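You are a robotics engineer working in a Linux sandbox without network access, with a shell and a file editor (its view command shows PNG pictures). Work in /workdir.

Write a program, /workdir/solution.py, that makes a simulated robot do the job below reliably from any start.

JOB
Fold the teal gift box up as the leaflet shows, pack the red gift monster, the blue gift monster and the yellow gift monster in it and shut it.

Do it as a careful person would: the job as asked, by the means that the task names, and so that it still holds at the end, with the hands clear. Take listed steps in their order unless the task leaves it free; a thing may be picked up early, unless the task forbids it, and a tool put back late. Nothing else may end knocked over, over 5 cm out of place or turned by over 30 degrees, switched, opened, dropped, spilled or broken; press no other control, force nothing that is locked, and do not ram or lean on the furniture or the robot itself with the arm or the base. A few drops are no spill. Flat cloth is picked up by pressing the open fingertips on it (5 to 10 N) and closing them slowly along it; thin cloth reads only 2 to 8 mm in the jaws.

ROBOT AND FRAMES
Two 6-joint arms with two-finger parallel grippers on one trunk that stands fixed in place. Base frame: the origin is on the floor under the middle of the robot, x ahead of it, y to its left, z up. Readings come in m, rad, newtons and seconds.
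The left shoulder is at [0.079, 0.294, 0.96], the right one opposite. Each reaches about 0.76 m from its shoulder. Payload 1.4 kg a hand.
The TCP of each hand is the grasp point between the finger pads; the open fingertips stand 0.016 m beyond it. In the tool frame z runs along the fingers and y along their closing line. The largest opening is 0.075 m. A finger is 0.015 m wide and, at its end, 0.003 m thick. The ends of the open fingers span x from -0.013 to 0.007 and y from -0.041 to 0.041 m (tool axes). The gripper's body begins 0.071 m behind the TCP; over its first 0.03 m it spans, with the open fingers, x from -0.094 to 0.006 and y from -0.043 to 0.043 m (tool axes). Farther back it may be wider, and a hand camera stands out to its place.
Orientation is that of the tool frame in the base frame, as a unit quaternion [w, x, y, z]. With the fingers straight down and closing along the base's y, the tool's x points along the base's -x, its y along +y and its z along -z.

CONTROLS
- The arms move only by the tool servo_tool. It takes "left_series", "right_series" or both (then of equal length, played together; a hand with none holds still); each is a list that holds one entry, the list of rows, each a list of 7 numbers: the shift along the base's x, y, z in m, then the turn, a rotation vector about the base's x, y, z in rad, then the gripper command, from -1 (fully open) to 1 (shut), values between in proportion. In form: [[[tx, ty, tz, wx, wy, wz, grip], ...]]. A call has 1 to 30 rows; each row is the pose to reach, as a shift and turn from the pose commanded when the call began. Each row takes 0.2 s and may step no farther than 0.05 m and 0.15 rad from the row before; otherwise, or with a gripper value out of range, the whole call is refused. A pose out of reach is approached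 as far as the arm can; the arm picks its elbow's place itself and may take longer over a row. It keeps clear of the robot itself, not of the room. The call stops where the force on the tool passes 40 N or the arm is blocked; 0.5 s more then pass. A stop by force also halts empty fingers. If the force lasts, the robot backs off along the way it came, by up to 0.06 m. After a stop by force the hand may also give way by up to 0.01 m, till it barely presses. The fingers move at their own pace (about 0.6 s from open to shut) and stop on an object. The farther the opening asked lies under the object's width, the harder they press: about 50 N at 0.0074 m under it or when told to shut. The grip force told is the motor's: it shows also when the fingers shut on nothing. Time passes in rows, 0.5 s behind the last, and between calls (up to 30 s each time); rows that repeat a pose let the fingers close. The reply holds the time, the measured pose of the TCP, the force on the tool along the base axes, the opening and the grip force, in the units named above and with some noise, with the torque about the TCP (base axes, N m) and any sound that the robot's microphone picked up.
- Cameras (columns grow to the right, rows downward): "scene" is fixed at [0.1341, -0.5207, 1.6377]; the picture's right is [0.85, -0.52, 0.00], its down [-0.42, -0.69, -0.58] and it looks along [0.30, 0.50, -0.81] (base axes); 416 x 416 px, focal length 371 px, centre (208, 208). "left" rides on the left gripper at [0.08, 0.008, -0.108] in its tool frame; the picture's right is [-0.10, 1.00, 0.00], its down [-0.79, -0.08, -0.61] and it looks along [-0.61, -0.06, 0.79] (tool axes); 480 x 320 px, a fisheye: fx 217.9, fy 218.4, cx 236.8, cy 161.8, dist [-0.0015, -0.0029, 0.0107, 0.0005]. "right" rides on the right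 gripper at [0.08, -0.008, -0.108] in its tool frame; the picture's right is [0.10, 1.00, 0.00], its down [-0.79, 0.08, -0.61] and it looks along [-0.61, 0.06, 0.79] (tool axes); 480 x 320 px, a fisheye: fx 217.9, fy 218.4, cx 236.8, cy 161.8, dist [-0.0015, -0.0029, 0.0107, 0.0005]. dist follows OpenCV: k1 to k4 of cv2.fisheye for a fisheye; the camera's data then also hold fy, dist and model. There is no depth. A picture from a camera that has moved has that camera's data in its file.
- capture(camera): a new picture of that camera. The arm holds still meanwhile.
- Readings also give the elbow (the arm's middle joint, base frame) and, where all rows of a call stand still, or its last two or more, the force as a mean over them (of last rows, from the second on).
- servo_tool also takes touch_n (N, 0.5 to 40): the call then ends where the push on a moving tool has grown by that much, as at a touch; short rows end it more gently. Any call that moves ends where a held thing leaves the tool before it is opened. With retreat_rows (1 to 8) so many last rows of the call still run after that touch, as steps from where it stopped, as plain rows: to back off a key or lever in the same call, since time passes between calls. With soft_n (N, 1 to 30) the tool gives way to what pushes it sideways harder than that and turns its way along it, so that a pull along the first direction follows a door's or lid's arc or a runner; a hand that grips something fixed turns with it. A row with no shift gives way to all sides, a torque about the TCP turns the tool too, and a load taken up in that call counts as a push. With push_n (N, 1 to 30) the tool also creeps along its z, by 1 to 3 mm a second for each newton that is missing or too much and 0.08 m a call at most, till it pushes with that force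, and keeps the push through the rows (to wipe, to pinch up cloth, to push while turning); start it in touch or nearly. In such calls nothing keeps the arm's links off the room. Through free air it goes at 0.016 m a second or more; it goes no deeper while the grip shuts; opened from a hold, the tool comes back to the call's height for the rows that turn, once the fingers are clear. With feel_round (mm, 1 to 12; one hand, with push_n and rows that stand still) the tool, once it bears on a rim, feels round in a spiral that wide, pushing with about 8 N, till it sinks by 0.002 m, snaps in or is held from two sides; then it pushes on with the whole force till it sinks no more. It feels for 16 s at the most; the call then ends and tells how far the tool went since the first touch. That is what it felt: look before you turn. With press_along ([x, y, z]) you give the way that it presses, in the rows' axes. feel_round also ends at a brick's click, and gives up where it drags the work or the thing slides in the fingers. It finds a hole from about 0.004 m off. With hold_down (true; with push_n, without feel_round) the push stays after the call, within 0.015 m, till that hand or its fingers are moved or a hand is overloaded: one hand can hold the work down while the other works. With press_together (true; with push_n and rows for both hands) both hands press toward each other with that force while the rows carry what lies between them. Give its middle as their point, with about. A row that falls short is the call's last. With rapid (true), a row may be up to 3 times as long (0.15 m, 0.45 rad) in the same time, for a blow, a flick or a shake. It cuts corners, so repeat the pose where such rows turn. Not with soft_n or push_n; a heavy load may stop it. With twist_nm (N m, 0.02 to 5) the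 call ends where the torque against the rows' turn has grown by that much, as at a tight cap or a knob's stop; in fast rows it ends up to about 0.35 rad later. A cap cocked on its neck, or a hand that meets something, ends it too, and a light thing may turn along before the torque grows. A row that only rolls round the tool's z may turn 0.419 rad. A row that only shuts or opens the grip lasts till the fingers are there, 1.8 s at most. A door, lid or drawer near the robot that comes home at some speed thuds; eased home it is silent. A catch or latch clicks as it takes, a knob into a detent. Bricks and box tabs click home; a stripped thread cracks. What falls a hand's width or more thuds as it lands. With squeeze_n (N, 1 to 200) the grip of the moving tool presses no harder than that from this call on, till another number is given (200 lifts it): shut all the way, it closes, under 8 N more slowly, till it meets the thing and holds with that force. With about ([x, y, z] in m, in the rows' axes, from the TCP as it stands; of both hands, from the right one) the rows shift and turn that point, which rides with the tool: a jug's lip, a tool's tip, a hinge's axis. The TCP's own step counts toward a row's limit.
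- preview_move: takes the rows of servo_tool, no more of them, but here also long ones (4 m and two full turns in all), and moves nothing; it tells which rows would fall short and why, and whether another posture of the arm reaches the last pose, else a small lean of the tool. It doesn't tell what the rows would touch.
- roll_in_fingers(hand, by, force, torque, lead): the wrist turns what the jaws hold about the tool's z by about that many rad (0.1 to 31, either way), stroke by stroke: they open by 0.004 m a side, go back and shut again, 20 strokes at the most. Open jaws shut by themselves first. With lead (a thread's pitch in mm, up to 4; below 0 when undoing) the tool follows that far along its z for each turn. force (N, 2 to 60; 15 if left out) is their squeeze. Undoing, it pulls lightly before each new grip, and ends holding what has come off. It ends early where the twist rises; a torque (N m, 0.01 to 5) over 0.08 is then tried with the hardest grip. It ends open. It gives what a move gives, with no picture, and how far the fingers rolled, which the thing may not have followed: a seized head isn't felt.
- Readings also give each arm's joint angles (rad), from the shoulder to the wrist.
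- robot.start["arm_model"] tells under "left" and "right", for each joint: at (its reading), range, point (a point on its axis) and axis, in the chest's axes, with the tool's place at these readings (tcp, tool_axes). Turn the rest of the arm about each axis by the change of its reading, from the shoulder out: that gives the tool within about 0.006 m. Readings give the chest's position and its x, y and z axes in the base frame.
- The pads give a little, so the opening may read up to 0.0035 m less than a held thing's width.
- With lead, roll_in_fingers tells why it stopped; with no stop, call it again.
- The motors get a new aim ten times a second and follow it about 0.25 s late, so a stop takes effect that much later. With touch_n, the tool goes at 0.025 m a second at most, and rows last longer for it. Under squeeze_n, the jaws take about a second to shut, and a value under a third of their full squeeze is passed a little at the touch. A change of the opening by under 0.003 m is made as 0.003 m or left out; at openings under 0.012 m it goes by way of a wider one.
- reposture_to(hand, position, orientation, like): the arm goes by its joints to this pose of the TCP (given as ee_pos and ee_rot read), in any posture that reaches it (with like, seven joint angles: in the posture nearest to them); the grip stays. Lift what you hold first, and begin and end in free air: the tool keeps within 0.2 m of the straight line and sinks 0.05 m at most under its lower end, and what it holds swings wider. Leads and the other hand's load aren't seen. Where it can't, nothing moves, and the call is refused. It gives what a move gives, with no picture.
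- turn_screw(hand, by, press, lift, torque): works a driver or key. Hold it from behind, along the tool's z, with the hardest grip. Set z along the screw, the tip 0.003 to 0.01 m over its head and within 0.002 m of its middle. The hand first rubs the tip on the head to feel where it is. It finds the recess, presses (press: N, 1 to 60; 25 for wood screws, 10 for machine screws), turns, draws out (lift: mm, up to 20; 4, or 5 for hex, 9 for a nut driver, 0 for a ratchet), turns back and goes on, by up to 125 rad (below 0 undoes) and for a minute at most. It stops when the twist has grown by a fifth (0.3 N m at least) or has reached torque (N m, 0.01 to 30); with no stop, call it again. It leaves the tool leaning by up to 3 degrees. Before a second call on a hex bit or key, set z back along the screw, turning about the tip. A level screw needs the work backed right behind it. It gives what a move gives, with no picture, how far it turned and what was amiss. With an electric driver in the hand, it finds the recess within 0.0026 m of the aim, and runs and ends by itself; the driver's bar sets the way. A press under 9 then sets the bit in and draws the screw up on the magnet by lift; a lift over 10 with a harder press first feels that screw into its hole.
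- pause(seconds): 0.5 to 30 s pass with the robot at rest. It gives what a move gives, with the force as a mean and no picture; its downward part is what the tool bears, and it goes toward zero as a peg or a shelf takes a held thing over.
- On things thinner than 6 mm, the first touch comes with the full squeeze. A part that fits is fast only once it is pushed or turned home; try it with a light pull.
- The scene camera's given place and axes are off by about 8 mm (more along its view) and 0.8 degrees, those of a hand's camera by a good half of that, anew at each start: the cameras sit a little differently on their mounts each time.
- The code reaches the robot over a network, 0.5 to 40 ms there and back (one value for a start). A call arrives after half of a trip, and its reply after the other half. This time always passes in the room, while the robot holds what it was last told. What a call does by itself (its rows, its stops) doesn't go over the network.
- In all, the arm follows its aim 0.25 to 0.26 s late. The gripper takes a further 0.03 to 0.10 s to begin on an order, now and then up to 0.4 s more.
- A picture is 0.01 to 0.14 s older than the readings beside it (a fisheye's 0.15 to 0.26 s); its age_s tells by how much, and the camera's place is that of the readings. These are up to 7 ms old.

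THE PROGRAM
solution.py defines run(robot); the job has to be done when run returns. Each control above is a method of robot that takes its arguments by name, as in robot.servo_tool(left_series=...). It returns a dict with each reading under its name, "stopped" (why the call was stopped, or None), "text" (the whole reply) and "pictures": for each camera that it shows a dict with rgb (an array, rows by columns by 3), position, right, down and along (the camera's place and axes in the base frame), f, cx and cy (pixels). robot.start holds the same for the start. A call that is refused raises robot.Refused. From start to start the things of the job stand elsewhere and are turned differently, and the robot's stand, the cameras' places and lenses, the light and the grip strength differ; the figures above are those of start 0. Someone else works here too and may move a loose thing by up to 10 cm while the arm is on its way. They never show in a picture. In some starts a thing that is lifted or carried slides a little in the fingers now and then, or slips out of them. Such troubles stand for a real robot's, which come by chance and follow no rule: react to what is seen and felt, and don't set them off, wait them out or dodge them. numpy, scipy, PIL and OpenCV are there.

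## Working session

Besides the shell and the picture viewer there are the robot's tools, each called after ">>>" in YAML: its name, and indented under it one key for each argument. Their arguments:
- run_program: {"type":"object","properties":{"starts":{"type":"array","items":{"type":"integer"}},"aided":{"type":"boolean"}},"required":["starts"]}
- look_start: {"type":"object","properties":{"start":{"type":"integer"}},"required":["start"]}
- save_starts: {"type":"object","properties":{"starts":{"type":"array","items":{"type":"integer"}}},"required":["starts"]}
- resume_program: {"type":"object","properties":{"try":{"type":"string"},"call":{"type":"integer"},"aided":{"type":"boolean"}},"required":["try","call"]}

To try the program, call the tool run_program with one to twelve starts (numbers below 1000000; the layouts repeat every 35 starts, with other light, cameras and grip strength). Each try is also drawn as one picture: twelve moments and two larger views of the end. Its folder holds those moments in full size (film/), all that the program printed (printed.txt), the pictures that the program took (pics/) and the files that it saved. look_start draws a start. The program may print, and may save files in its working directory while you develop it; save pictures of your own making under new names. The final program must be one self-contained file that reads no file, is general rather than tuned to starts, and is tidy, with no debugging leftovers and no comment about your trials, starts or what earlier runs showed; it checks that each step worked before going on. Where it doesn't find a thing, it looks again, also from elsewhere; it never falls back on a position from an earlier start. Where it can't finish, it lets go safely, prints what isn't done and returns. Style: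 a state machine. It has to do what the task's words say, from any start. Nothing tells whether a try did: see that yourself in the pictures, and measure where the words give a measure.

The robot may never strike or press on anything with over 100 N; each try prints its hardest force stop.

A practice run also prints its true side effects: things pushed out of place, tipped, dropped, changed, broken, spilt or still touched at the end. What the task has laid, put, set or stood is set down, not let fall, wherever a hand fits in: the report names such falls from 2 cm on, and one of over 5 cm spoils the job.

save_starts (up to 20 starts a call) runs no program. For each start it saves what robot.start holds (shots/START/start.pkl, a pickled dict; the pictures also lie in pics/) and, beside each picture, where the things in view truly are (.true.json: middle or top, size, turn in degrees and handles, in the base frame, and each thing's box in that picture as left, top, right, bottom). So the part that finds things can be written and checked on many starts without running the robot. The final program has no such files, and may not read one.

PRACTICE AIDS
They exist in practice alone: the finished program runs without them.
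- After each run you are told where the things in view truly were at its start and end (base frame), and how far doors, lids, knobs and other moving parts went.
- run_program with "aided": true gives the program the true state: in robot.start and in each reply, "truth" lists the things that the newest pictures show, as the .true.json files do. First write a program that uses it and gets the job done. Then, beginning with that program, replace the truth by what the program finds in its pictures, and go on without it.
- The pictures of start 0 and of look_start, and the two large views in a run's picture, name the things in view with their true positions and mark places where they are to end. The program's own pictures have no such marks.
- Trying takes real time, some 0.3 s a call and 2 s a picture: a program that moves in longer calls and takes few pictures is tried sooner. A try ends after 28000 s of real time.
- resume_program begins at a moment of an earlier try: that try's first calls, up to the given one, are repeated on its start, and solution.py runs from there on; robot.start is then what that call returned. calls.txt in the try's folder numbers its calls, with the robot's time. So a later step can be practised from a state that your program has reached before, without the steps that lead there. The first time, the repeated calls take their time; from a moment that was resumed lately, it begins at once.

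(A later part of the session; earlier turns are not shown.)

```bash
cd /workdir; grep -A22 "== pack red" runs/099_start86/out.txt | cut -c1-200;  grep -A12 "== pack red" runs/093_start51/out.txt | cut -c1-200; grep -E "^ ?4[0-9] " runs/099_start91/out.txt | cut -c1-220; cat src/f_table.py
```

```text
== pack red after call 348 t=547.0
352 MON b[-119, -222] y[-45, -244] r[-197, -201] [] | [-187, -203, 20] [-108, -225, 19] [-31, -247, 20]
355 MON b[-121, -226] y[-47, -248] r[-193, -205] [] | [-187, -203, 20] [-108, -225, 19] [-31, -247, 20]
359 taken 0 5: R tip(-208 -209 10) err(-14 -2 -3) F(2 -1 2) g34.7 | box [445  59 741] 1 t0 FW=90 WT=83? IW=96? BW=29 LF=62 LS=91 LFE=90 LBE=90 LLW=95 RS=92? RFE=90? RBE=90 RLW=94
360 carried: R tip(-41 27 84) err(-2 -3 -7) F(-1 -2 8) g32.3 | box [445  59 741] 1 t0 FW=90 WT=83 IW=96 BW=29 LF=62 LS=91 LFE=90 LBE=90 LLW=95 RS=92? RFE=90? RBE=90 RLW=94?
362 LOOK [-8.1  2.5  0.4] 37987 0 LBE:95/90 LLW:100/95 RBE:98/90 | box [445  59 741] 1 t0 FW=90 WT=83 IW=96 BW=29 LF=62 LS=91 LFE=90 LBE=90 LLW=95 RS=92? RFE=90? RBE=90 RLW=94?
366 put: R tip(-50 30 9) err(-10 1 -2) F(1 1 -2) g32.3 | box [445  59 741] 1 t0 FW=90 WT=83 IW=96 BW=29 LF=62 LS=91 LFE=90 LBE=90 LLW=95 RS=92 RFE=90? RBE=90 RLW=94?
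367 open: R tip(-49 31 7) err(-10 2 -4) F(0 0 0) g56.1 | box [444  59 741] 1 t0 FW=90 WT=83 IW=96 BW=29 LF=62 LS=89 LFE=90 LBE=90 LLW=95 RS=91 RFE=90? RBE=90 RLW=94?
372 LOOK [-7.5  0.9 -0.1] 96547 0 LS:94/89 LBE:95/90 LLW:100/95 RLW:99/94 | box [444  59 741] 1 t0 FW=90 WT=83 IW=96 BW=29? LF=62 LS=89 LFE=90 LBE=90 LLW=95 RS=91? RFE=90 RBE=90? RLW=94
372 MON b[-92, -213] y[-17, -233] r[-48, 39] ['red'] | [-41, 41, 19] [-86, -217, 19] [-9, -239, 20]
== pack blue after call 372 t=585.0
376 MON y[-21, -235] r[-54, 37] b[-96, -214] ['red'] | [-41, 41, 19] [-86, -217, 19] [-9, -239, 20]
379 MON y[-25, -236] r[-46, 31] b[-98, -215] ['red'] | [-41, 41, 19] [-86, -217, 19] [-9, -239, 20]
383 taken 270 25: R tip(-103 -212 7) err(-6 3 -5) F(-1 -1 3) g31.4 | box [444  59 741] 1 t0 FW=90 WT=83 IW=96 BW=29? LF=62 LS=89 LFE=90 LBE=90 LLW=95 RS=91? RFE=90? RBE=90? RLW=94
384 carried: R tip(35 26 71) err(-4 -5 -19) F(-1 -1 5) g29.7 | box [444  59 741] 1 t0 FW=90 WT=83 IW=96 BW=29 LF=62 LS=89 LFE=90? LBE=90 LLW=95 RS=91 RFE=90 RBE=90 RLW=94?
386 LOOK [-8.4  2.1  0. ] 38317 0 LS:94/89 LBE:95/90 LLW:100/95 RS:96/91 RBE:98/90 | box [444  59 741] 1 t0 FW=90 WT=83 IW=96 BW=29 LF=62 LS=89 LFE=90? LBE=90 LLW=95 RS=91 RFE=90 RBE=90 RLW=94?
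390 put: R tip(28 32 7) err(-11 0 -4) F(1 1 -1) g29.7 | box [444  59 741] 1 t0 FW=90 WT=83 IW=96 BW=29 LF=62 LS=89 LFE=90? LBE=90 LLW=95 RS=91 RFE=90 RBE=90 RLW=94?
391 open: R tip(25 36 8) err(-14 5 -3) F(1 1 -2) g55.4 | box [451  61 741] 1 t0 FW=90 WT=83 IW=96 BW=29 LF=62 LS=89 LFE=90? LBE=90 LLW=95 RS=91 RFE=90 RBE=90 RLW=94?
396 LOOK [-7.6  2.3  0.2] 92464 0 LS:94/89 LBE:95/90 LLW:100/95 RLW:99/94 | box [451  61 741] 1 t0 FW=90 WT=83 IW=96 BW=29 LF=62 LS=89 LFE=90 LBE=90 LLW=95 RS=91? RFE=90? RBE=90? RLW=94
396 MON y[-25, -237] r[-48, 36] b[24, 41] ['blue', 'red'] | [-42, 41, 19] [29, 43, 18] [-16, -241, 20]
== pack yellow after call 396 t=619.0
400 MON r[-53, 31] b[21, 28] y[-27, -242] ['blue', 'red'] | [-42, 41, 19] [29, 43, 18] [-16, -241, 20]
403 MON r[-53, 31] b[14, 22] y[-31, -241] ['blue', 'red'] | [-42, 41, 19] [29, 43, 18] [-16, -241, 20]
== pack red after call 389 t=583.9
393 MON b[-111, -222] y[-35, -242] r[-189, -202] [] | [-178, -202, 20] [-99, -223, 19] [-22, -244, 20]
396 MON b[-113, -226] y[-40, -246] r[-185, -206] [] | [-178, -202, 20] [-99, -223, 19] [-22, -244, 20]
400 taken 0 5: R tip(-196 -213 9) err(-10 -5 -4) F(1 -0 3) g30.8 | box [440  55 741] 0 t0 FW=90 WT=84 IW=96? BW=29 LF=61 LS=90 LFE=90 LBE=90 LLW=94 RS=92? RFE=90? RBE=90? RLW=95
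401 carried: R tip(-40 28 83) err(0 -4 -7) F(-1 -1 5) g30.7 | box [440  55 741] 0 t0 FW=90 WT=84 IW=96 BW=29 LF=61 LS=90 LFE=90 LBE=90 LLW=94 RS=92 RFE=90? RBE=90 RLW=95?
405 LOOK [-9.   3.   0.6] 40023 1038 LS:96/90 LBE:96/90 LLW:100/94 RS:96/92 RBE:98/90 | box [440  55 741] 0 t0 FW=90 WT=84 IW=96 BW=29 LF=61 LS=90 LFE=90? LBE=90 LLW=94 RS=92 RFE=90? RBE=90 RLW=95?
409 put: R tip(-47 28 8) err(-6 -4 -3) F(1 1 -2) g30.7 | box [440  55 741] 0 t0 FW=90 WT=84 IW=96 BW=29 LF=61 LS=90 LFE=90? LBE=90 LLW=94 RS=92 RFE=90? RBE=90 RLW=95?
410 open: R tip(-48 30 7) err(-8 -1 -3) F(1 1 -1) g55.4 | box [440  56 741] 0 t0 FW=89 WT=84 IW=96 BW=29 LF=61 LS=89 LFE=90? LBE=90 LLW=94 RS=92 RFE=90? RBE=90 RLW=95?
415 LOOK [-7.6  1.3  0.4] 92249 954 LS:97/89 LBE:96/90 LLW:100/94 RBE:98/90 RLW:100/95 | box [440  56 741] 0 t0 FW=90 WT=84 IW=96 BW=29 LF=61 LS=89 LFE=90? LBE=90 LLW=94 RS=92? RFE=90? RBE=90 RLW=95
415 MON b[-91, -222] y[-16, -243] r[-48, 36] ['red'] | [-41, 38, 19] [-80, -228, 19] [-3, -248, 20]
== pack blue after call 415 t=622.2
419 MON y[-17, -247] r[-53, 33] b[-93, -226] ['red'] | [-41, 38, 19] [-80, -228, 19] [-3, -248, 20]
422 MON y[-23, -247] r[-48, 28] b[-97, -227] ['red'] | [-41, 38, 19] [-80, -228, 19] [-3, -248, 20]
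 41 LOOK [-7.  -3.8 -0.9] 154939 0  | box [398 196 742] -29 t0 
 45 READY [-7.5 -1.9 -1. ] 62933 0  | 
 46 down [-86 263   0] [ 35. -38. -50.] -> [402. 144. -80.] goal [413 145 -83]: L tip(-104 273 4) err(-2 -4 4) F(0 1 -4) g0.0 | box [398 196 742] -29 t0 
 47 pushed: L tip(190 188 9) err(8 -8 5) F(2 -1 -4) g0.0 | box [418 120 741] -74 t0 


# ---------------------------------------------------------------- the table and what lies on it

CELL = 5
XS, YS = np.arange(100, 1000, CELL), np.arange(-500, 950, CELL)
CELLS = np.stack(np.meshgrid(XS, YS, [TABLE], indexing="ij"), -1)[:, :, 0]
TRAY = np.array([125, 55])    # half its length and width


def beyond_tray(tray, points):
    """How far these points lie outside a tray at this place."""
    out = np.abs((points[..., :2] - tray[:2]) @ rot(z=tray[2])[:2, :2]) - TRAY
    return norm(out.clip(0)) + out.max(-1).clip(None, 0)


class Table:
    """The table's front edge, the wall at its left end, the foot of the leaflet, and the place of the tray."""

    def __init__(self, pictures, box):
        votes, steps = np.zeros(CELLS.shape[:2], np.float32), []
        for picture in pictures:
            uv = picture.project(CELLS)
            bare = at_pixels(picture.bare(), uv)
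            votes += bare
            light = np.log(at_pixels(picture.rgb.sum(-1), uv) + 60)
            seen = (bare[3:] & bare[2:-1])[:, np.abs(YS - 100) < 350]
            step = (np.abs(light[2:-1] - light[:-3]) > 0.12)[:, np.abs(YS - 100) < 350]
            steps.append([(step & seen).sum(1), seen.sum(1)])
        votes = cv2.medianBlur(votes, 3)
        rim = box.rim()
        covered = np.zeros(votes.shape, np.uint8)
        for i in range(len(PANELS)):
            cv2.fillPoly(covered, [np.int32((rim[RIM_PANEL == i, 1::-1] - (YS[0], XS[0])) / CELL + 0.5)], 1)
        free = np.maximum((votes / (0.6 * cv2.dilate(votes, disc(14)) + 1)).clip(0, 1), cv2.dilate(covered, disc(1)))
        self.tray = self.find_tray(free)
        stepped, seen = np.sum(steps, 0)
        edges = XS[1:-2][(stepped > 0.45 * seen + 20) & (XS[1:-2] < rim[:, 0].min() + 15)]
        self.edge = max(edges, default=XS[0])
        self.wall = YS[(free[np.abs(XS - 500) < 100].mean(0) > 0.5) & (YS > 0)].max()
        if self.tray is not None:
            free[beyond_tray(self.tray, CELLS) < 40] = 1
        ahead = np.abs(YS - 200) < 200
        blocked = (cv2.dilate(free, disc(1))[:, ahead] < 0.5) & (XS[:, None] > 620) | (XS[:, None] == XS[-1])
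        foot = XS[blocked.argmax(0)] - CELL
        near = foot < np.percentile(foot, 20) + 60
        self.foot = np.polyval(theilslopes(foot[near], YS[ahead][near], method="joint")[:2], (0, 400))

    def leaflet(self, y):
        return np.interp(y, (0, 400), self.foot)

    @staticmethod
    def find_tray(free):
        """The oblong of the tray's size that is least like the table, with table all round it."""
        patch = np.stack(np.meshgrid(*[np.arange(-32, 33) * CELL] * 2, [TABLE], indexing="ij"), -1)[:, :, 0]
        within = (np.abs(CELLS[..., 0] - 430) < 250) & (np.abs(CELLS[..., 1] + 130) < 280)
        found = []
        for yaw in np.arange(-90, 90, 3):
            out = beyond_tray((0, 0, yaw), patch)
            inside, around = out < -2, (out > 2) & (out < 22)
            score = cv2.filter2D(free, -1, around / around.sum() - inside / inside.sum()) * within
            found.append((score.max(), *CELLS.reshape(-1, 3)[score.argmax(), :2], yaw))
        score, *place = max(found)
        return np.array(place) if score > 0.25 else None

    def gaps(self, box, places):
        """The room that the box has at each of these places: to the tray, the wall, the leaflet, the robot and the table's edge."""
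        corners = cv2.convexHull(np.float32(box.frame.local(box.rim())[:, :2]))[:, 0]
        corners = np.linspace(corners, np.roll(corners, 1, 0), 200).transpose(1, 0, 2).reshape(-1, 2)
        corners = corners[np.unique(np.cumsum(norm(np.diff(corners, axis=0))) // 30, return_index=True)[1]]
        points = placed(places[..., None, :], np.c_[corners, 0 * corners[:, 0]])
        x, y = points[..., 0], points[..., 1]
        return beyond_tray(self.tray, points).min(-1), self.wall - y.max(-1), (self.leaflet(y) - x).min(-1) + 10, x.min(-1) / 3 - 20, (x.mean(-1) - self.edge) / 3

    def crowding(self, box, places, on_the_way=False):
        """How much the box lacks in room at each of these places; on its way it needs no more than it has now."""
        had = self.gaps(box, box.place) if on_the_way else [25] * 5
        return sum(((25 - gap).clip(0) ** 2 - max(0, 25 - now) ** 2).clip(0) for gap, now in zip(self.gaps(box, places), had))

    def pushes(self, box, goal, shoulders):
        """The first pushes of the best series that bring the flat blank to its goal: each push's number, and its number of steps."""
        places, costs, firsts, found = box.place[None], np.zeros(1), None, []
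        for margin in 0, 25, 25, 25, 25:
            ahead = placed(places[:, None, None], PUSHED)
            tips = placed(ahead, CONTACTS[:, None])
            tips[:, :, 0] = placed(places[:, None], LANDINGS)
            x, y, _ = np.moveaxis(tips, -1, 0)
            room = np.min([x - max(225, self.edge + 15), self.leaflet(y) - 50 - x, self.wall - np.interp(x, (250, 550), (200, 95)) - y,
                           beyond_tray(self.tray, tips) - 25], 0)
            able = np.any([np.cumprod(np.minimum(room, 235 - np.abs(norm(tips[..., :2] - at) - 410)) > margin, 2) for at in shoulders], 0)
            toll = np.full(able.shape, 1e9)
            toll[able] = 2 + self.crowding(box, ahead[able], True) / 10
            toll[:, :, 0] = 50
            cost = costs[:, None, None] + toll.cumsum(2)
            off = np.c_[placed(ahead, MIDDLE_OF_BLANK).reshape(-1, 3) - placed(goal, MIDDLE_OF_BLANK)]
            off[:, 2] = 2.5 * wrap(off[:, 2])
            score = cost.ravel() + 3 * norm(off)
            score[::PUSHED.shape[1]] = 1e9
            best = score.argsort()[:5000]
            best = best[np.sort(np.unique(off[best] // 25, axis=0, return_index=True)[1])[:150]]
            node, push, steps = np.unravel_index(best, able.shape)
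            firsts = np.c_[push, steps] if firsts is None else firsts[node]
            places, costs = ahead[node, push, steps], cost[node, push, steps]
            found += zip(score[best], *firsts.T)
        self.best = min(found)  # dev
        return list(dict.fromkeys((push, steps) for score, push, steps in sorted(found) if score < 1e8))

    def route(self, box, goal):
        """Places along which the box can be dragged to its goal, turning on the way where there is room."""
        first, last, routes = placed(box.place, MIDDLE_OF_BLANK), placed(goal, MIDDLE_OF_BLANK), []
        vias = [(first + last)[:2] / 2] + [(x, y) for x in range(340, 600, 30) for y in range(100, 480, 40)]
        turn = wrap(last[2] - first[2])
        for a, b in (0, 1), (0.5, 0.5), (0, 0.6), (0.4, 1), (0.2, 0.8):
            knots = np.array([[first, (*via, first[2] + a * turn), (*via, first[2] + b * turn), (*last[:2], first[2] + turn)] for via in vias])
            places = placed(np.concatenate([np.linspace(knots[:, i], knots[:, i + 1], 9, axis=1)[:, 1:] for i in range(3)], 1), -MIDDLE_OF_BLANK)
            lengths = norm(np.diff(knots, axis=1) * (1, 1, 2)).repeat(8, 1) / 8
            costs = ((self.crowding(box, places, True) + 30) * lengths).sum(1)
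            routes.append((costs.min(), places[costs.argmin()]))
        places = min(routes, key=lambda route: route[0])[1]
        gone = np.r_[0, np.cumsum(norm(np.diff(np.vstack([box.place, places]), axis=0) * (1, 1, 3)) + 1e-6)]
        marks = np.linspace(0, gone[-1], int(gone[-1] / 20) + 3)
        return np.array([np.interp(marks, gone, column) for column in np.vstack([box.place, places]).T]).T

    def holds(self, points):
        x, y = points[..., 0], points[..., 1]
        return (x > self.edge) & (x < self.leaflet(y) - 20) & (y < self.wall) & (y > self.tray[1] - 250)

    def overhang(self, box, panel):
        return self.edge - box.rim()[RIM_PANEL == list(PANELS).index(panel), 0].min()

    def in_the_way(self, hand, joints, margin):
        """Whether an arm comes too near the wall or the leaflet, or passes over the table or the tray's load by less than `margin`."""
        x, y, z = hand.T - [[0], [0], [TABLE]]
        over_tray = self.tray is not None and np.any(z - margin < np.interp(beyond_tray(self.tray, hand), (-18, 0, 10, 11), (46, 22, 14, -99)))
        low = margin > 0 and z.min() < margin + 15 or joints[:, 2].min() < TABLE + 60
        return over_tray or low or max(y.max() + 30, joints[:, 1].max() + 100) > self.wall or np.any(x - 0.25 * z > self.leaflet(y) - 15)
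```

```bash
cd /workdir; grep -l "not where it was\|not in the hand\|not to be seen" runs/0[89]*/out.txt; grep -h "HALT" runs/09[3-9]*/out.txt | sed -E 's/HALT [0-9]+//; s/[0-9.-]+//g' | cut -c1-90 | sort | uniq -c | sort -rn; grep -B3 -A4 "box is not as it was" runs/099_start8[25]/out.txt -h | cut -c1-200
```

```text
runs/082_start12/out.txt
runs/086_start43/out.txt
runs/089_start48/out.txt
runs/090_start59/out.txt
runs/090_start65/out.txt
runs/094_start63/out.txt
runs/095_start63/out.txt
runs/097_start75/out.txt
runs/097_start81/out.txt
     11     neither hand can get at it
      8     the box is not as it was
      3     the move was cut short (stopped in row  (right hand): the force on the tool passed its
      3     the move was cut short (stopped in row  (left hand): the force on the tool passed its 
      2     the yellow monster is not where it was
      2     the yellow monster is not in the hand
      2     the right hand cannot reach [  ]
      2     the move was cut short (right hand out of reach, approached as far as the arm can: row
      1     the right hand cannot reach [   ]
      1     the move was cut short (left hand out of reach, approached as far as the arm can: row 
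      1     the left hand is empty
409 MON r[-47, 32] b[33, 40] y[-8, -7] ['blue', 'red', 'yellow'] | [-41, 34, 19] [36, 33, 18] [-4, -6, 19]
== shut after call 409 t=646.7
413 READY [-6.2  7.4  0.7] 39785 3186 LFE:95/90 LLW:102/95 RS:96/91 RBE:99/90 | 
   HALT 413 the box is not as it was
420 LOOK [-6.1  9.5  1.4] 86997 0 LS:97/91 LFE:95/90 LBE:96/90 LLW:102/95 RLW:99/94 | box [428  56 741] 0 t0 FW=90 WT=83 IW=96 BW=29 LF=60 LS=91 LFE=90 LBE=90 LLW=95 RS=91? RFE=90? RBE=90? RLW=94
420 MON r[-46, 32] b[34, 41] y[-9, -8] ['blue', 'red', 'yellow'] | [-41, 34, 19] [36, 33, 18] [-4, -6, 19]
== shut after call 420 t=658.7
424 READY [-6.5  8.8  0.7] 39991 2873 LFE:95/90 LLW:102/95 RS:96/91 RBE:100/90 | 
--
426 MON r[-45, 29] b[33, 34] y[-8, -12] ['blue', 'red', 'yellow'] | [-41, 35, 19] [36, 41, 18] [-3, -4, 19]
== shut after call 426 t=677.2
430 READY [-3.3 17.6  2.4] 42640 2448 LLW:100/95 RBE:96/90 | 
   HALT 430 the box is not as it was
437 LOOK [-4.1 18.   3.1] 90491 0 LBE:96/90 LLW:100/95 RLW:100/95 | box [424  37 741] -4 t0 FW=90 WT=82 IW=98 BW=28 LF=61 LS=90 LFE=90 LBE=90 LLW=95 RS=91? RFE=90? RBE=90? RLW=95
437 MON r[-44, 29] b[33, 32] y[-6, -12] ['blue', 'red', 'yellow'] | [-41, 35, 19] [36, 41, 18] [-3, -4, 19]
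== shut after call 437 t=689.1
441 READY [-3.5 18.3  2.6] 41652 2327 LLW:100/95 RBE:96/90 RLW:99/95 | 
```

>>> run_program:
  starts: [94,95,96,97,98,99,100,101,102,103,104,105]
  aided: true

```text
start 94: the program ran to its end; ended at 705 s after 464 calls; force stops 0; side effects: none; picture: runs/100_start94/film.png
truly, at the start (base frame, m): teal gift box middle [0.328, 0.09, 0.741], turned 17.0 degrees; gift monster middle [0.379, -0.163, 0.76], turned -146.0 degrees; teal gift box inside top [0.327, 0.091, 0.743], turned 17.0 degrees; gift monster middle [0.424, -0.23, 0.759], turned -146.0 degrees; gift monster middle [0.469, -0.296, 0.76], turned -146.0 degrees; gift tray middle [0.423, -0.229, 0.745], turned -146.0 degrees; teal gift box left side middle [0.219, 0.056, 0.741], turned to 0.0 degrees (shut 90.0, open 0.0); teal gift box left front ear middle [0.249, -0.039, 0.741], turned to -0.0 degrees (shut 90.0, open 0.0); teal gift box front wall middle [0.357, -0.005, 0.741], turned to -0.0 degrees (shut 90.0, open 0.0); teal gift box wall top middle [0.365, -0.031, 0.741], turned to -0.0 degrees (shut 90.0, open 0.0); teal gift box inner wall middle [0.374, -0.057, 0.741], turned to -0.0 degrees (shut 90.0, open 0.0); teal gift box left back ear middle [0.19, 0.15, 0.741], turned to 0.0 degrees (shut 90.0, open 0.0); teal gift box back wall middle [0.298, 0.184, 0.741], turned to -0.0 degrees (shut 90.0, open 0.0); teal gift box right side middle [0.436, 0.124, 0.741], turned to -0.0 degrees (shut 90.0, open 0.0); teal gift box right front ear middle [0.466, 0.028, 0.741], turned to -0.0 degrees (shut 90.0, open 0.0); teal gift box right back ear middle [0.407, 0.217, 0.741], turned to 0.0 degrees (shut 90.0, open 0.0)
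truly, at the end (base frame, m): teal gift box wall top middle [0.419, -0.025, 0.791], turned to 85.3 degrees (shut 90.0, open 0.0); teal gift box front wall middle [0.419, -0.029, 0.766], turned to 89.4 degrees (shut 90.0, open 0.0); teal gift box inner wall middle [0.419, -0.021, 0.767], turned to 93.8 degrees (shut 90.0, open 0.0); teal gift box back wall middle [0.42, 0.121, 0.766], turned to 87.6 degrees (shut 90.0, open 0.0); teal gift box lid middle [0.419, 0.053, 0.787], turned to 95.1 degrees (shut 90.0, open 0.0); teal gift box left side middle [0.331, 0.046, 0.766], turned to 91.0 degrees (shut 90.0, open 0.0); teal gift box left lid wing middle [0.336, 0.051, 0.769], turned to 94.2 degrees (shut 90.0, open 0.0); gift tray middle [0.423, -0.229, 0.745], turned -146.0 degrees; teal gift box right side middle [0.508, 0.046, 0.766], turned to 91.5 degrees (shut 90.0, open 0.0)
truly, parts that move: teal gift box left side turns from 90 (shut) to 0 (open) degrees: 0 at the start, -2.6 to 161.2 on the way, 91 at the end; teal gift box left front ear turns from 90 (shut) to 0 (open) degrees: -0 at the start, -78.9 to 172 on the way, 89.6 at the end; teal gift box front wall turns from 90 (shut) to 0 (open) degrees: -0 at the start, -0.1 to 90.6 on the way, 89.4 at the end; teal gift box wall top turns from 90 (shut) to 0 (open) degrees: -0 at the start, -0 to 97.2 on the way, 85.3 at the end; teal gift box inner wall turns from 90 (shut) to 0 (open) degrees: -0 at the start, -0 to 108.3 on the way, 93.8 at the end; teal gift box left back ear turns from 90 (shut) to 0 (open) degrees: 0 at the start, -78.9 to 172 on the way, 89.5 at the end; teal gift box back wall turns from 90 (shut) to 0 (open) degrees: -0 at the start, -2 to 90.5 on the way, 87.6 at the end;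 teal gift box right side turns from 90 (shut) to 0 (open) degrees: -0 at the start, -0.1 to 160.5 on the way, 91.5 at the end

start 95: the program ran to its end; ended at 737 s after 470 calls; force stops 0; side effects: none; picture: runs/100_start95/film.png
truly, at the start (base frame, m): teal gift box middle [0.327, 0.198, 0.741], turned 4.0 degrees; gift monster middle [0.435, -0.256, 0.76], turned 17.0 degrees; teal gift box inside top [0.327, 0.2, 0.743], turned 4.0 degrees; gift monster middle [0.411, -0.178, 0.759], turned 17.0 degrees; gift monster middle [0.387, -0.102, 0.76], turned 17.0 degrees; teal gift box left front ear middle [0.221, 0.091, 0.741], turned to -0.0 degrees (shut 90.0, open 0.0); teal gift box front wall middle [0.334, 0.1, 0.741], turned to -0.0 degrees (shut 90.0, open 0.0); teal gift box wall top middle [0.336, 0.072, 0.741], turned to -0.0 degrees (shut 90.0, open 0.0); teal gift box inner wall middle [0.338, 0.045, 0.741], turned to -0.0 degrees (shut 90.0, open 0.0); teal gift box left side middle [0.214, 0.19, 0.741], turned to 0.0 degrees (shut 90.0, open 0.0); teal gift box right front ear middle [0.448, 0.107, 0.741], turned to -0.0 degrees (shut 90.0, open 0.0); gift tray middle [0.411, -0.179, 0.745], turned 17.0 degrees; teal gift box left back ear middle [0.207, 0.288, 0.741], turned to 0.0 degrees (shut 90.0, open 0.0); teal gift box back wall middle [0.32, 0.297, 0.741], turned to -0.0 degrees (shut 90.0, open 0.0); teal gift box right side middle [0.441, 0.207, 0.741], turned to 0.0 degrees (shut 90.0, open 0.0); teal gift box right back ear middle [0.434, 0.305, 0.741], turned to 0.0 degrees (shut 90.0, open 0.0)
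truly, at the end (base frame, m): teal gift box wall top middle [0.421, 0.016, 0.791], turned to 83.2 degrees (shut 90.0, open 0.0); teal gift box back wall middle [0.414, 0.162, 0.766], turned to 87.6 degrees (shut 90.0, open 0.0); teal gift box front wall middle [0.421, 0.013, 0.766], turned to 89.5 degrees (shut 90.0, open 0.0); teal gift box inner wall middle [0.421, 0.02, 0.767], turned to 95.9 degrees (shut 90.0, open 0.0); teal gift box lid flap middle [0.421, 0.024, 0.765], turned to 85.1 degrees (shut 90.0, open 0.0); teal gift box lid middle [0.417, 0.094, 0.788], turned to 94.6 degrees (shut 90.0, open 0.0); teal gift box left lid wing middle [0.334, 0.087, 0.769], turned to 94.7 degrees (shut 90.0, open 0.0); teal gift box left side middle [0.329, 0.082, 0.766], turned to 91.0 degrees (shut 90.0, open 0.0); gift tray middle [0.411, -0.179, 0.745], turned 17.0 degrees; teal gift box right side middle [0.506, 0.091, 0.766], turned to 91.2 degrees (shut 90.0, open 0.0); gift box leaflet middle [0.802, 0.185, 0.873], turned -86.0 degrees
truly, parts that move: teal gift box left front ear turns from 90 (shut) to 0 (open) degrees: -0 at the start, -78.9 to 172 on the way, 89.6 at the end; teal gift box front wall turns from 90 (shut) to 0 (open) degrees: -0 at the start, -0.1 to 90.7 on the way, 89.5 at the end; teal gift box wall top turns from 90 (shut) to 0 (open) degrees: -0 at the start, -0 to 98.5 on the way, 83.2 at the end; teal gift box inner wall turns from 90 (shut) to 0 (open) degrees: -0 at the start, -0 to 108.8 on the way, 95.9 at the end; teal gift box left side turns from 90 (shut) to 0 (open) degrees: 0 at the start, -2.8 to 161.2 on the way, 91 at the end; teal gift box right front ear turns from 90 (shut) to 0 (open) degrees: -0 at the start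, -76.1 to 172 on the way, 89.6 at the end; teal gift box left back ear turns from 90 (shut) to 0 (open) degrees: 0 at the start, -78.9 to 172.1 on the way, 89.5 at the end; teal gift box back wall turns from 90 (shut) to 0 (open) degrees: -0 at the start, -2.4 to 90.5 on the way, 87.6 at the end

start 96: the program ran to its end; ended at 821 s after 487 calls; force stops 0; side effects: none; picture: runs/100_start96/film.png
truly, at the start (base frame, m): teal gift box middle [0.387, 0.177, 0.741], turned 72.0 degrees; gift monster middle [0.319, -0.275, 0.76], turned 27.0 degrees; teal gift box inside top [0.386, 0.177, 0.743], turned 72.0 degrees; gift monster middle [0.283, -0.203, 0.759], turned 27.0 degrees; gift monster middle [0.246, -0.132, 0.76], turned 27.0 degrees; gift tray middle [0.283, -0.204, 0.745], turned 27.0 degrees; teal gift box left back ear middle [0.258, 0.1, 0.741], turned to 0.0 degrees (shut 90.0, open 0.0); teal gift box left side middle [0.351, 0.069, 0.741], turned to 0.0 degrees (shut 90.0, open 0.0); teal gift box left lid wing middle [0.169, 0.141, 0.741], turned to 0.0 degrees (shut 90.0, open 0.0); teal gift box back wall middle [0.294, 0.208, 0.741], turned to -0.0 degrees (shut 90.0, open 0.0); teal gift box left front ear middle [0.446, 0.037, 0.741], turned to -0.0 degrees (shut 90.0, open 0.0); teal gift box lid middle [0.205, 0.238, 0.741], turned to -0.0 degrees (shut 90.0, open 0.0); teal gift box front wall middle [0.481, 0.145, 0.741], turned to -0.0 degrees (shut 90.0, open 0.0); teal gift box wall top middle [0.507, 0.137, 0.741], turned to -0.0 degrees (shut 90.0, open 0.0); teal gift box right back ear middle [0.33, 0.315, 0.741], turned to 0.0 degrees (shut 90.0, open 0.0); teal gift box inner wall middle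 [0.533, 0.128, 0.741], turned to -0.0 degrees (shut 90.0, open 0.0)
truly, at the end (base frame, m): teal gift box wall top middle [0.419, -0.026, 0.791], turned to 82.9 degrees (shut 90.0, open 0.0); teal gift box front wall middle [0.419, -0.029, 0.766], turned to 89.5 degrees (shut 90.0, open 0.0); teal gift box back wall middle [0.422, 0.12, 0.766], turned to 87.5 degrees (shut 90.0, open 0.0); teal gift box inner wall middle [0.419, -0.022, 0.767], turned to 96.2 degrees (shut 90.0, open 0.0); teal gift box lid flap middle [0.419, -0.017, 0.767], turned to 85.7 degrees (shut 90.0, open 0.0); teal gift box lid middle [0.42, 0.052, 0.789], turned to 94.0 degrees (shut 90.0, open 0.0); teal gift box left lid wing middle [0.337, 0.051, 0.77], turned to 94.3 degrees (shut 90.0, open 0.0); teal gift box left side middle [0.332, 0.047, 0.766], turned to 91.5 degrees (shut 90.0, open 0.0); gift tray middle [0.283, -0.204, 0.745], turned 27.0 degrees; teal gift box right side middle [0.509, 0.043, 0.766], turned to 90.9 degrees (shut 90.0, open 0.0); gift box leaflet middle [0.779, 0.169, 0.873], turned -94.0 degrees
truly, parts that move: teal gift box left back ear turns from 90 (shut) to 0 (open) degrees: 0 at the start, -78.9 to 172.1 on the way, 89.6 at the end; teal gift box left side turns from 90 (shut) to 0 (open) degrees: 0 at the start, -2.9 to 161.3 on the way, 91.5 at the end; teal gift box left lid wing turns from 90 (shut) to 0 (open) degrees: 0 at the start, 0 to 172 on the way, 94.3 at the end; teal gift box back wall turns from 90 (shut) to 0 (open) degrees: -0 at the start, -2 to 90.6 on the way, 87.5 at the end; teal gift box left front ear turns from 90 (shut) to 0 (open) degrees: -0 at the start, -78.9 to 172 on the way, 89.6 at the end; teal gift box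 lid turns from 90 (shut) to 0 (open) degrees: -0 at the start, -0.6 to 94.8 on the way, 94 at the end; teal gift box front wall turns from 90 (shut) to 0 (open) degrees: -0 at the start, -0 to 90.7 on the way, 89.5 at the end; teal gift box wall top turns from 90 (shut) to 0 (open) degrees: -0 at the start, -0 to 88.7 on the way, 82.9 at the end

start 97: the program ran to its end; ended at 720 s after 456 calls; force stops 0; side effects: none; picture: runs/100_start97/film.png
truly, at the start (base frame, m): teal gift box middle [0.522, 0.28, 0.741], turned -31.0 degrees; gift monster middle [0.555, -0.149, 0.76], turned 65.0 degrees; teal gift box inside top [0.523, 0.281, 0.743], turned -31.0 degrees; gift monster middle [0.481, -0.115, 0.759], turned 65.0 degrees; gift monster middle [0.408, -0.082, 0.76], turned 65.0 degrees; teal gift box left front ear middle [0.373, 0.251, 0.741], turned to -0.0 degrees (shut 90.0, open 0.0); teal gift box inner wall middle [0.443, 0.147, 0.741], turned to -0.0 degrees (shut 90.0, open 0.0); teal gift box wall top middle [0.457, 0.17, 0.741], turned to -0.0 degrees (shut 90.0, open 0.0); teal gift box front wall middle [0.472, 0.194, 0.741], turned to -0.0 degrees (shut 90.0, open 0.0); teal gift box left side middle [0.424, 0.337, 0.741], turned to 0.0 degrees (shut 90.0, open 0.0); teal gift box right front ear middle [0.569, 0.136, 0.741], turned to -0.0 degrees (shut 90.0, open 0.0); teal gift box left back ear middle [0.474, 0.422, 0.741], turned to 0.0 degrees (shut 90.0, open 0.0); teal gift box right side middle [0.62, 0.222, 0.741], turned to 0.0 degrees (shut 90.0, open 0.0); orange jumper middle [0.663, -0.387, 0.769], its own corners (two of the hem, then the upper outer ends) [[0.769, -0.394, 0.744], [0.565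, -0.457, 0.743], [0.609, -0.398, 0.743], [0.66, -0.336, 0.743]], the middle of its top edge [0.694, -0.441, 0.741], 17% lying open; teal gift box back wall middle [0.572, 0.365, 0.741], turned to -0.0 degrees (shut 90.0, open 0.0); gift tray middle [0.482, -0.116, 0.745], turned 65.0 degrees
truly, at the end (base frame, m): teal gift box wall top middle [0.403, 0.014, 0.791], turned to 85.0 degrees (shut 90.0, open 0.0); teal gift box front wall middle [0.403, 0.01, 0.766], turned to 89.4 degrees (shut 90.0, open 0.0); teal gift box inner wall middle [0.403, 0.017, 0.767], turned to 94.2 degrees (shut 90.0, open 0.0); teal gift box back wall middle [0.409, 0.16, 0.766], turned to 87.6 degrees (shut 90.0, open 0.0); teal gift box lid middle [0.406, 0.092, 0.787], turned to 94.9 degrees (shut 90.0, open 0.0); teal gift box left lid wing middle [0.323, 0.093, 0.769], turned to 94.5 degrees (shut 90.0, open 0.0); teal gift box left side middle [0.317, 0.088, 0.766], turned to 90.1 degrees (shut 90.0, open 0.0); gift tray middle [0.482, -0.116, 0.745], turned 65.0 degrees; teal gift box right side middle [0.495, 0.081, 0.766], turned to 91.3 degrees (shut 90.0, open 0.0)
truly, parts that move: teal gift box left front ear turns from 90 (shut) to 0 (open) degrees: -0 at the start, -78.9 to 172 on the way, 89.6 at the end; teal gift box inner wall turns from 90 (shut) to 0 (open) degrees: -0 at the start, -0 to 110.2 on the way, 94.2 at the end; teal gift box wall top turns from 90 (shut) to 0 (open) degrees: -0 at the start, -0 to 97.9 on the way, 85 at the end; teal gift box front wall turns from 90 (shut) to 0 (open) degrees: -0 at the start, -0 to 90.6 on the way, 89.4 at the end; teal gift box left side turns from 90 (shut) to 0 (open) degrees: 0 at the start, -2.8 to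 161.3 on the way, 90.1 at the end; teal gift box right front ear turns from 90 (shut) to 0 (open) degrees: -0 at the start, -76.5 to 172 on the way, 89.6 at the end; teal gift box left back ear turns from 90 (shut) to 0 (open) degrees: 0 at the start, -78.8 to 172.1 on the way, 89.5 at the end; teal gift box right side turns from 90 (shut) to 0 (open) degrees: 0 at the start, -0.1 to 160.3 on the way, 91.3 at the end

start 98: the program ran to its end; ended at 771 s after 469 calls; force stops 0; side effects: none; picture: runs/100_start98/film.png
truly, at the start (base frame, m): teal gift box middle [0.335, 0.264, 0.741], turned -22.0 degrees; gift monster middle [0.47, -0.03, 0.76], turned 161.0 degrees; teal gift box inside top [0.336, 0.265, 0.743], turned -22.0 degrees; gift monster middle [0.443, -0.106, 0.759], turned 161.0 degrees; gift monster middle [0.417, -0.182, 0.76], turned 161.0 degrees; teal gift box front wall middle [0.299, 0.172, 0.741], turned to -0.0 degrees (shut 90.0, open 0.0); teal gift box wall top middle [0.289, 0.146, 0.741], turned to -0.0 degrees (shut 90.0, open 0.0); teal gift box right front ear middle [0.404, 0.129, 0.741], turned to -0.0 degrees (shut 90.0, open 0.0); teal gift box right side middle [0.441, 0.222, 0.741], turned to 0.0 degrees (shut 90.0, open 0.0); teal gift box inner wall middle [0.279, 0.12, 0.741], turned to -0.0 degrees (shut 90.0, open 0.0); gift tray middle [0.443, -0.106, 0.745], turned 161.0 degrees; teal gift box left front ear middle [0.193, 0.213, 0.741], turned to -0.0 degrees (shut 90.0, open 0.0); teal gift box left side middle [0.23, 0.305, 0.741], turned to 0.0 degrees (shut 90.0, open 0.0); teal gift box back wall middle [0.372, 0.355, 0.741], turned to -0.0 degrees (shut 90.0, open 0.0);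 teal gift box right back ear middle [0.477, 0.313, 0.741], turned to 0.0 degrees (shut 90.0, open 0.0); teal gift box left back ear middle [0.266, 0.397, 0.741], turned to 0.0 degrees (shut 90.0, open 0.0)
truly, at the end (base frame, m): teal gift box wall top middle [0.401, 0.065, 0.791], turned to 83.7 degrees (shut 90.0, open 0.0); teal gift box front wall middle [0.401, 0.062, 0.766], turned to 89.5 degrees (shut 90.0, open 0.0); teal gift box inner wall middle [0.402, 0.069, 0.767], turned to 95.5 degrees (shut 90.0, open 0.0); teal gift box back wall middle [0.426, 0.209, 0.766], turned to 87.6 degrees (shut 90.0, open 0.0); teal gift box lid middle [0.415, 0.142, 0.787], turned to 95.1 degrees (shut 90.0, open 0.0); teal gift box left lid wing middle [0.333, 0.154, 0.769], turned to 95.5 degrees (shut 90.0, open 0.0); teal gift box left side middle [0.326, 0.151, 0.766], turned to 91.5 degrees (shut 90.0, open 0.0); gift tray middle [0.443, -0.105, 0.745], turned 161.0 degrees; teal gift box right side middle [0.501, 0.12, 0.766], turned to 91.2 degrees (shut 90.0, open 0.0); gift box leaflet middle [0.791, 0.158, 0.873], turned -98.0 degrees
truly, parts that move: teal gift box front wall turns from 90 (shut) to 0 (open) degrees: -0 at the start, -0 to 90.7 on the way, 89.5 at the end; teal gift box wall top turns from 90 (shut) to 0 (open) degrees: -0 at the start, -0 to 97.6 on the way, 83.7 at the end; teal gift box right front ear turns from 90 (shut) to 0 (open) degrees: -0 at the start, -74.3 to 172 on the way, 89.6 at the end; teal gift box right side turns from 90 (shut) to 0 (open) degrees: 0 at the start, -0.1 to 159.7 on the way, 91.2 at the end; teal gift box inner wall turns from 90 (shut) to 0 (open) degrees: -0 at the start, -0 to 109.9 on the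 way, 95.5 at the end; teal gift box left front ear turns from 90 (shut) to 0 (open) degrees: -0 at the start, -78.9 to 172 on the way, 89.6 at the end; teal gift box left side turns from 90 (shut) to 0 (open) degrees: 0 at the start, -2.9 to 161.4 on the way, 91.5 at the end; teal gift box back wall turns from 90 (shut) to 0 (open) degrees: -0 at the start, -2.8 to 90.5 on the way, 87.6 at the end

start 99: the program ran to its end; ended at 652 s after 425 calls; force stops 0; side effects: none; picture: runs/100_start99/film.png
truly, at the start (base frame, m): teal gift box middle [0.501, 0.128, 0.741], turned -51.0 degrees; gift monster middle [0.503, -0.131, 0.76], turned 170.0 degrees; teal gift box inside top [0.503, 0.129, 0.743], turned -51.0 degrees; gift monster middle [0.489, -0.211, 0.759], turned 170.0 degrees; gift monster middle [0.476, -0.29, 0.76], turned 170.0 degrees; teal gift box inner wall middle [0.381, 0.032, 0.741], turned to 0.0 degrees (shut 90.0, open 0.0); teal gift box left front ear middle [0.352, 0.154, 0.741], turned to -0.0 degrees (shut 90.0, open 0.0); teal gift box wall top middle [0.403, 0.049, 0.741], turned to -0.0 degrees (shut 90.0, open 0.0); teal gift box front wall middle [0.424, 0.067, 0.741], turned to -0.0 degrees (shut 90.0, open 0.0); teal gift box left side middle [0.43, 0.217, 0.741], turned to 0.0 degrees (shut 90.0, open 0.0); teal gift box right front ear middle [0.495, -0.023, 0.741], turned to -0.0 degrees (shut 90.0, open 0.0); teal gift box right side middle [0.573, 0.04, 0.741], turned to 0.0 degrees (shut 90.0, open 0.0); teal gift box left back ear middle [0.507, 0.278, 0.741], turned to 0.0 degrees (shut 90.0, open 0.0); teal gift box back wall middle [0.578, 0.19, 0.741], turned to -0.0 degrees (shut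 90.0, open 0.0); gift tray middle [0.49, -0.21, 0.745], turned 170.0 degrees
truly, at the end (base frame, m): teal gift box wall top middle [0.39, -0.013, 0.791], turned to 84.6 degrees (shut 90.0, open 0.0); teal gift box front wall middle [0.39, -0.016, 0.766], turned to 89.4 degrees (shut 90.0, open 0.0); teal gift box inner wall middle [0.391, -0.009, 0.767], turned to 94.6 degrees (shut 90.0, open 0.0); teal gift box back wall middle [0.415, 0.131, 0.766], turned to 87.6 degrees (shut 90.0, open 0.0); teal gift box lid middle [0.403, 0.064, 0.787], turned to 95.1 degrees (shut 90.0, open 0.0); teal gift box left lid wing middle [0.321, 0.076, 0.769], turned to 95.1 degrees (shut 90.0, open 0.0); teal gift box left side middle [0.315, 0.072, 0.766], turned to 91.2 degrees (shut 90.0, open 0.0); teal gift box right side middle [0.489, 0.042, 0.766], turned to 91.4 degrees (shut 90.0, open 0.0); gift tray middle [0.49, -0.21, 0.745], turned 170.0 degrees
truly, parts that move: teal gift box inner wall turns from 90 (shut) to 0 (open) degrees: 0 at the start, 0 to 114.1 on the way, 94.6 at the end; teal gift box left front ear turns from 90 (shut) to 0 (open) degrees: -0 at the start, -78.9 to 172 on the way, 89.6 at the end; teal gift box wall top turns from 90 (shut) to 0 (open) degrees: -0 at the start, -0 to 98.5 on the way, 84.6 at the end; teal gift box front wall turns from 90 (shut) to 0 (open) degrees: -0 at the start, -0 to 90.7 on the way, 89.4 at the end; teal gift box left side turns from 90 (shut) to 0 (open) degrees: 0 at the start, -2.8 to 161.3 on the way, 91.2 at the end; teal gift box right front ear turns from 90 (shut) to 0 (open) degrees: -0 at the start, -77.1 to 172 on the way, 89.6 at the end; teal gift box right side turns from 90 (shut) to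 0 (open) degrees: 0 at the start, -0.1 to 160.5 on the way, 91.4 at the end; teal gift box left back ear turns from 90 (shut) to 0 (open) degrees: 0 at the start, -78.9 to 172.1 on the way, 89.5 at the end

start 100: the program ran to its end; ended at 712 s after 478 calls; force stops 0; side effects: none; picture: runs/100_start100/film.png
truly, at the start (base frame, m): teal gift box middle [0.369, 0.121, 0.741], turned -128.0 degrees; gift monster middle [0.582, -0.205, 0.76], turned 93.0 degrees; teal gift box inside top [0.37, 0.12, 0.743], turned -128.0 degrees; gift monster middle [0.501, -0.21, 0.759], turned 93.0 degrees; gift monster middle [0.421, -0.215, 0.76], turned 93.0 degrees; teal gift box right side middle [0.299, 0.032, 0.741], turned to 0.0 degrees (shut 90.0, open 0.0); teal gift box right front ear middle [0.22, 0.093, 0.741], turned to -0.0 degrees (shut 90.0, open 0.0); gift tray middle [0.502, -0.21, 0.745], turned 93.0 degrees; teal gift box right back ear middle [0.377, -0.028, 0.741], turned to 0.0 degrees (shut 90.0, open 0.0); teal gift box front wall middle [0.291, 0.182, 0.741], turned to -0.0 degrees (shut 90.0, open 0.0); teal gift box wall top middle [0.269, 0.199, 0.741], turned to -0.0 degrees (shut 90.0, open 0.0); teal gift box right lid wing middle [0.46, -0.08, 0.741], turned to 0.0 degrees (shut 90.0, open 0.0); teal gift box inner wall middle [0.247, 0.216, 0.741], turned to -0.0 degrees (shut 90.0, open 0.0); teal gift box back wall middle [0.447, 0.061, 0.741], turned to -0.0 degrees (shut 90.0, open 0.0); teal gift box left side middle [0.438, 0.211, 0.741], turned to 0.0 degrees (shut 90.0, open 0.0); teal gift box left front ear middle [0.359, 0.272, 0.741], turned to -0.0 degrees (shut 90.0, open 0.0)
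truly, at the end (base frame, m): teal gift box wall top middle [0.395, 0.01, 0.791], turned to 82.9 degrees (shut 90.0, open 0.0); teal gift box front wall middle [0.395, 0.006, 0.766], turned to 89.5 degrees (shut 90.0, open 0.0); teal gift box inner wall middle [0.396, 0.013, 0.767], turned to 96.3 degrees (shut 90.0, open 0.0); teal gift box back wall middle [0.416, 0.154, 0.766], turned to 87.6 degrees (shut 90.0, open 0.0); teal gift box lid middle [0.406, 0.087, 0.787], turned to 95.1 degrees (shut 90.0, open 0.0); teal gift box left lid wing middle [0.324, 0.097, 0.769], turned to 94.5 degrees (shut 90.0, open 0.0); teal gift box left side middle [0.318, 0.093, 0.766], turned to 91.4 degrees (shut 90.0, open 0.0); teal gift box right side middle [0.493, 0.067, 0.766], turned to 91.5 degrees (shut 90.0, open 0.0); gift tray middle [0.502, -0.21, 0.745], turned 93.0 degrees
truly, parts that move: teal gift box right side turns from 90 (shut) to 0 (open) degrees: 0 at the start, -0.1 to 159.6 on the way, 91.5 at the end; teal gift box right front ear turns from 90 (shut) to 0 (open) degrees: -0 at the start, -74.2 to 172 on the way, 89.6 at the end; teal gift box right back ear turns from 90 (shut) to 0 (open) degrees: 0 at the start, -74.2 to 172.1 on the way, 89.5 at the end; teal gift box front wall turns from 90 (shut) to 0 (open) degrees: -0 at the start, -0 to 90.6 on the way, 89.5 at the end; teal gift box wall top turns from 90 (shut) to 0 (open) degrees: -0 at the start, -0 to 98.1 on the way, 82.9 at the end; teal gift box right lid wing turns from 90 (shut) to 0 (open) degrees: 0 at the start, 0 to 172 on the way, 93.9 at the end; teal gift box inner wall turns from 90 (shut) to 0 (open) degrees: -0 at the start, -0 to 110.2 on the way, 96.3 at the end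; teal gift box back wall turns from 90 (shut) to 0 (open) degrees: -0 at the start, -1.8 to 90.5 on the way, 87.6 at the end

start 101: the program ran to its end; ended at 848 s after 545 calls; force stops 1, the hardest at 40 N; side effects: none; picture: runs/100_start101/film.png
truly, at the start (base frame, m): teal gift box middle [0.481, 0.178, 0.741], turned -63.0 degrees; gift monster middle [0.649, -0.056, 0.76], turned 139.0 degrees; teal gift box inside top [0.483, 0.178, 0.743], turned -63.0 degrees; gift monster middle [0.596, -0.118, 0.759], turned 139.0 degrees; gift monster middle [0.544, -0.179, 0.76], turned 139.0 degrees; teal gift box inner wall middle [0.343, 0.109, 0.741], turned to -0.0 degrees (shut 90.0, open 0.0); teal gift box wall top middle [0.368, 0.121, 0.741], turned to -0.0 degrees (shut 90.0, open 0.0); teal gift box right front ear middle [0.442, 0.031, 0.741], turned to -0.0 degrees (shut 90.0, open 0.0); teal gift box front wall middle [0.393, 0.133, 0.741], turned to -0.0 degrees (shut 90.0, open 0.0); teal gift box left front ear middle [0.341, 0.235, 0.741], turned to -0.0 degrees (shut 90.0, open 0.0); gift tray middle [0.597, -0.117, 0.745], turned 139.0 degrees; teal gift box left side middle [0.43, 0.279, 0.741], turned to 0.0 degrees (shut 90.0, open 0.0); teal gift box right side middle [0.532, 0.076, 0.741], turned to 0.0 degrees (shut 90.0, open 0.0); teal gift box back wall middle [0.569, 0.222, 0.741], turned to -0.0 degrees (shut 90.0, open 0.0); teal gift box left back ear middle [0.518, 0.323, 0.741], turned to 0.0 degrees (shut 90.0, open 0.0); teal gift box right back ear middle [0.62, 0.12, 0.741], turned to 0.0 degrees (shut 90.0, open 0.0)
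truly, at the end (base frame, m): teal gift box wall top middle [0.396, -0.04, 0.791], turned to 81.0 degrees (shut 90.0, open 0.0); teal gift box back wall middle [0.415, 0.105, 0.766], turned to 87.5 degrees (shut 90.0, open 0.0); teal gift box front wall middle [0.395, -0.043, 0.766], turned to 89.5 degrees (shut 90.0, open 0.0); teal gift box inner wall middle [0.396, -0.036, 0.767], turned to 98.1 degrees (shut 90.0, open 0.0); teal gift box lid flap middle [0.397, -0.031, 0.766], turned to 85.4 degrees (shut 90.0, open 0.0); teal gift box lid middle [0.406, 0.038, 0.788], turned to 94.3 degrees (shut 90.0, open 0.0); teal gift box left lid wing middle [0.323, 0.046, 0.77], turned to 93.9 degrees (shut 90.0, open 0.0); teal gift box left side middle [0.317, 0.042, 0.766], turned to 91.0 degrees (shut 90.0, open 0.0); teal gift box right side middle [0.493, 0.019, 0.766], turned to 91.1 degrees (shut 90.0, open 0.0); gift tray middle [0.597, -0.117, 0.745], turned 139.0 degrees
truly, parts that move: teal gift box inner wall turns from 90 (shut) to 0 (open) degrees: -0 at the start, -0 to 109.6 on the way, 98.1 at the end; teal gift box wall top turns from 90 (shut) to 0 (open) degrees: -0 at the start, -0.1 to 85.5 on the way, 81 at the end; teal gift box right front ear turns from 90 (shut) to 0 (open) degrees: -0 at the start, -76.8 to 172 on the way, 89.6 at the end; teal gift box front wall turns from 90 (shut) to 0 (open) degrees: -0 at the start, -0 to 90.6 on the way, 89.5 at the end; teal gift box left front ear turns from 90 (shut) to 0 (open) degrees: -0 at the start, -78.9 to 172.1 on the way, 89.6 at the end; teal gift box left side turns from 90 (shut) to 0 (open) degrees: 0 at the start, -2.8 to 161.3 on the way, 91 at the end; teal gift box right side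 turns from 90 (shut) to 0 (open) degrees: 0 at the start, -0.1 to 160.4 on the way, 91.1 at the end; teal gift box back wall turns from 90 (shut) to 0 (open) degrees: -0 at the start, -2.3 to 90.5 on the way, 87.5 at the end

start 102: the program ran to its end; ended at 824 s after 523 calls; force stops 0; side effects: none; picture: runs/100_start102/film.png
truly, at the start (base frame, m): teal gift box middle [0.437, 0.214, 0.741], turned 10.0 degrees; gift monster middle [0.258, -0.001, 0.76], turned -164.0 degrees; teal gift box inside top [0.437, 0.216, 0.743], turned 10.0 degrees; gift monster middle [0.281, -0.079, 0.759], turned -164.0 degrees; gift monster middle [0.304, -0.156, 0.76], turned -164.0 degrees; gift tray middle [0.281, -0.078, 0.745], turned -164.0 degrees; teal gift box left side middle [0.325, 0.195, 0.741], turned to 0.0 degrees (shut 90.0, open 0.0); teal gift box left front ear middle [0.343, 0.096, 0.741], turned to -0.0 degrees (shut 90.0, open 0.0); teal gift box left back ear middle [0.309, 0.292, 0.741], turned to 0.0 degrees (shut 90.0, open 0.0); teal gift box inner wall middle [0.464, 0.063, 0.741], turned to -0.0 degrees (shut 90.0, open 0.0); teal gift box front wall middle [0.454, 0.117, 0.741], turned to -0.0 degrees (shut 90.0, open 0.0); teal gift box wall top middle [0.459, 0.09, 0.741], turned to -0.0 degrees (shut 90.0, open 0.0); teal gift box back wall middle [0.42, 0.312, 0.741], turned to -0.0 degrees (shut 90.0, open 0.0); teal gift box left lid wing middle [0.302, 0.389, 0.741], turned to 0.0 degrees (shut 90.0, open 0.0); teal gift box lid middle [0.404, 0.404, 0.741], turned to 0.0 degrees (shut 90.0, open 0.0); teal gift box right side middle [0.549, 0.234, 0.741], turned to 0.0 degrees (shut 90.0, open 0.0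)
truly, at the end (base frame, m): teal gift box wall top middle [0.449, -0.017, 0.791], turned to 82.3 degrees (shut 90.0, open 0.0); teal gift box front wall middle [0.449, -0.02, 0.766], turned to 89.5 degrees (shut 90.0, open 0.0); teal gift box inner wall middle [0.449, -0.013, 0.767], turned to 96.8 degrees (shut 90.0, open 0.0); teal gift box back wall middle [0.443, 0.129, 0.766], turned to 87.6 degrees (shut 90.0, open 0.0); teal gift box lid middle [0.446, 0.061, 0.787], turned to 95.1 degrees (shut 90.0, open 0.0); teal gift box left side middle [0.357, 0.05, 0.766], turned to 90.6 degrees (shut 90.0, open 0.0); teal gift box left lid wing middle [0.363, 0.055, 0.769], turned to 94.5 degrees (shut 90.0, open 0.0); gift tray middle [0.279, -0.08, 0.745], turned -163.0 degrees; teal gift box right side middle [0.534, 0.058, 0.766], turned to 91.2 degrees (shut 90.0, open 0.0); orange jumper middle [0.613, -0.387, 0.769], its own corners (two of the hem, then the upper outer ends) [[0.719, -0.394, 0.744], [0.515, -0.458, 0.743], [0.559, -0.398, 0.743], [0.61, -0.336, 0.743]], the middle of its top edge [0.644, -0.442, 0.741], 17% lying open; gift box leaflet middle [0.826, 0.217, 0.873], turned -85.0 degrees
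truly, parts that move: teal gift box left side turns from 90 (shut) to 0 (open) degrees: 0 at the start, -1.9 to 161.3 on the way, 90.6 at the end; teal gift box left front ear turns from 90 (shut) to 0 (open) degrees: -0 at the start, -78.9 to 172 on the way, 89.6 at the end; teal gift box left back ear turns from 90 (shut) to 0 (open) degrees: 0 at the start, -78.8 to 172.1 on the way, 89.5 at the end; teal gift box inner wall turns from 90 (shut) to 0 (open) degrees: -0 at the start, -0 to 109.7 on the way, 96.8 at the end; teal gift box front wall turns from 90 (shut) to 0 (open) degrees: -0 at the start, -0 to 91.2 on the way, 89.5 at the end; teal gift box wall top turns from 90 (shut) to 0 (open) degrees: -0 at the start, -0 to 96.2 on the way, 82.3 at the end; teal gift box back wall turns from 90 (shut) to 0 (open) degrees: -0 at the start, -1.7 to 90.5 on the way, 87.6 at the end; teal gift box left lid wing turns from 90 (shut) to 0 (open) degrees: 0 at the start, 0 to 172 on the way, 94.5 at the end

start 103: the program ran to its end; ended at 734 s after 481 calls; force stops 2, the hardest at 40 N; side effects: none; picture: runs/100_start103/film.png
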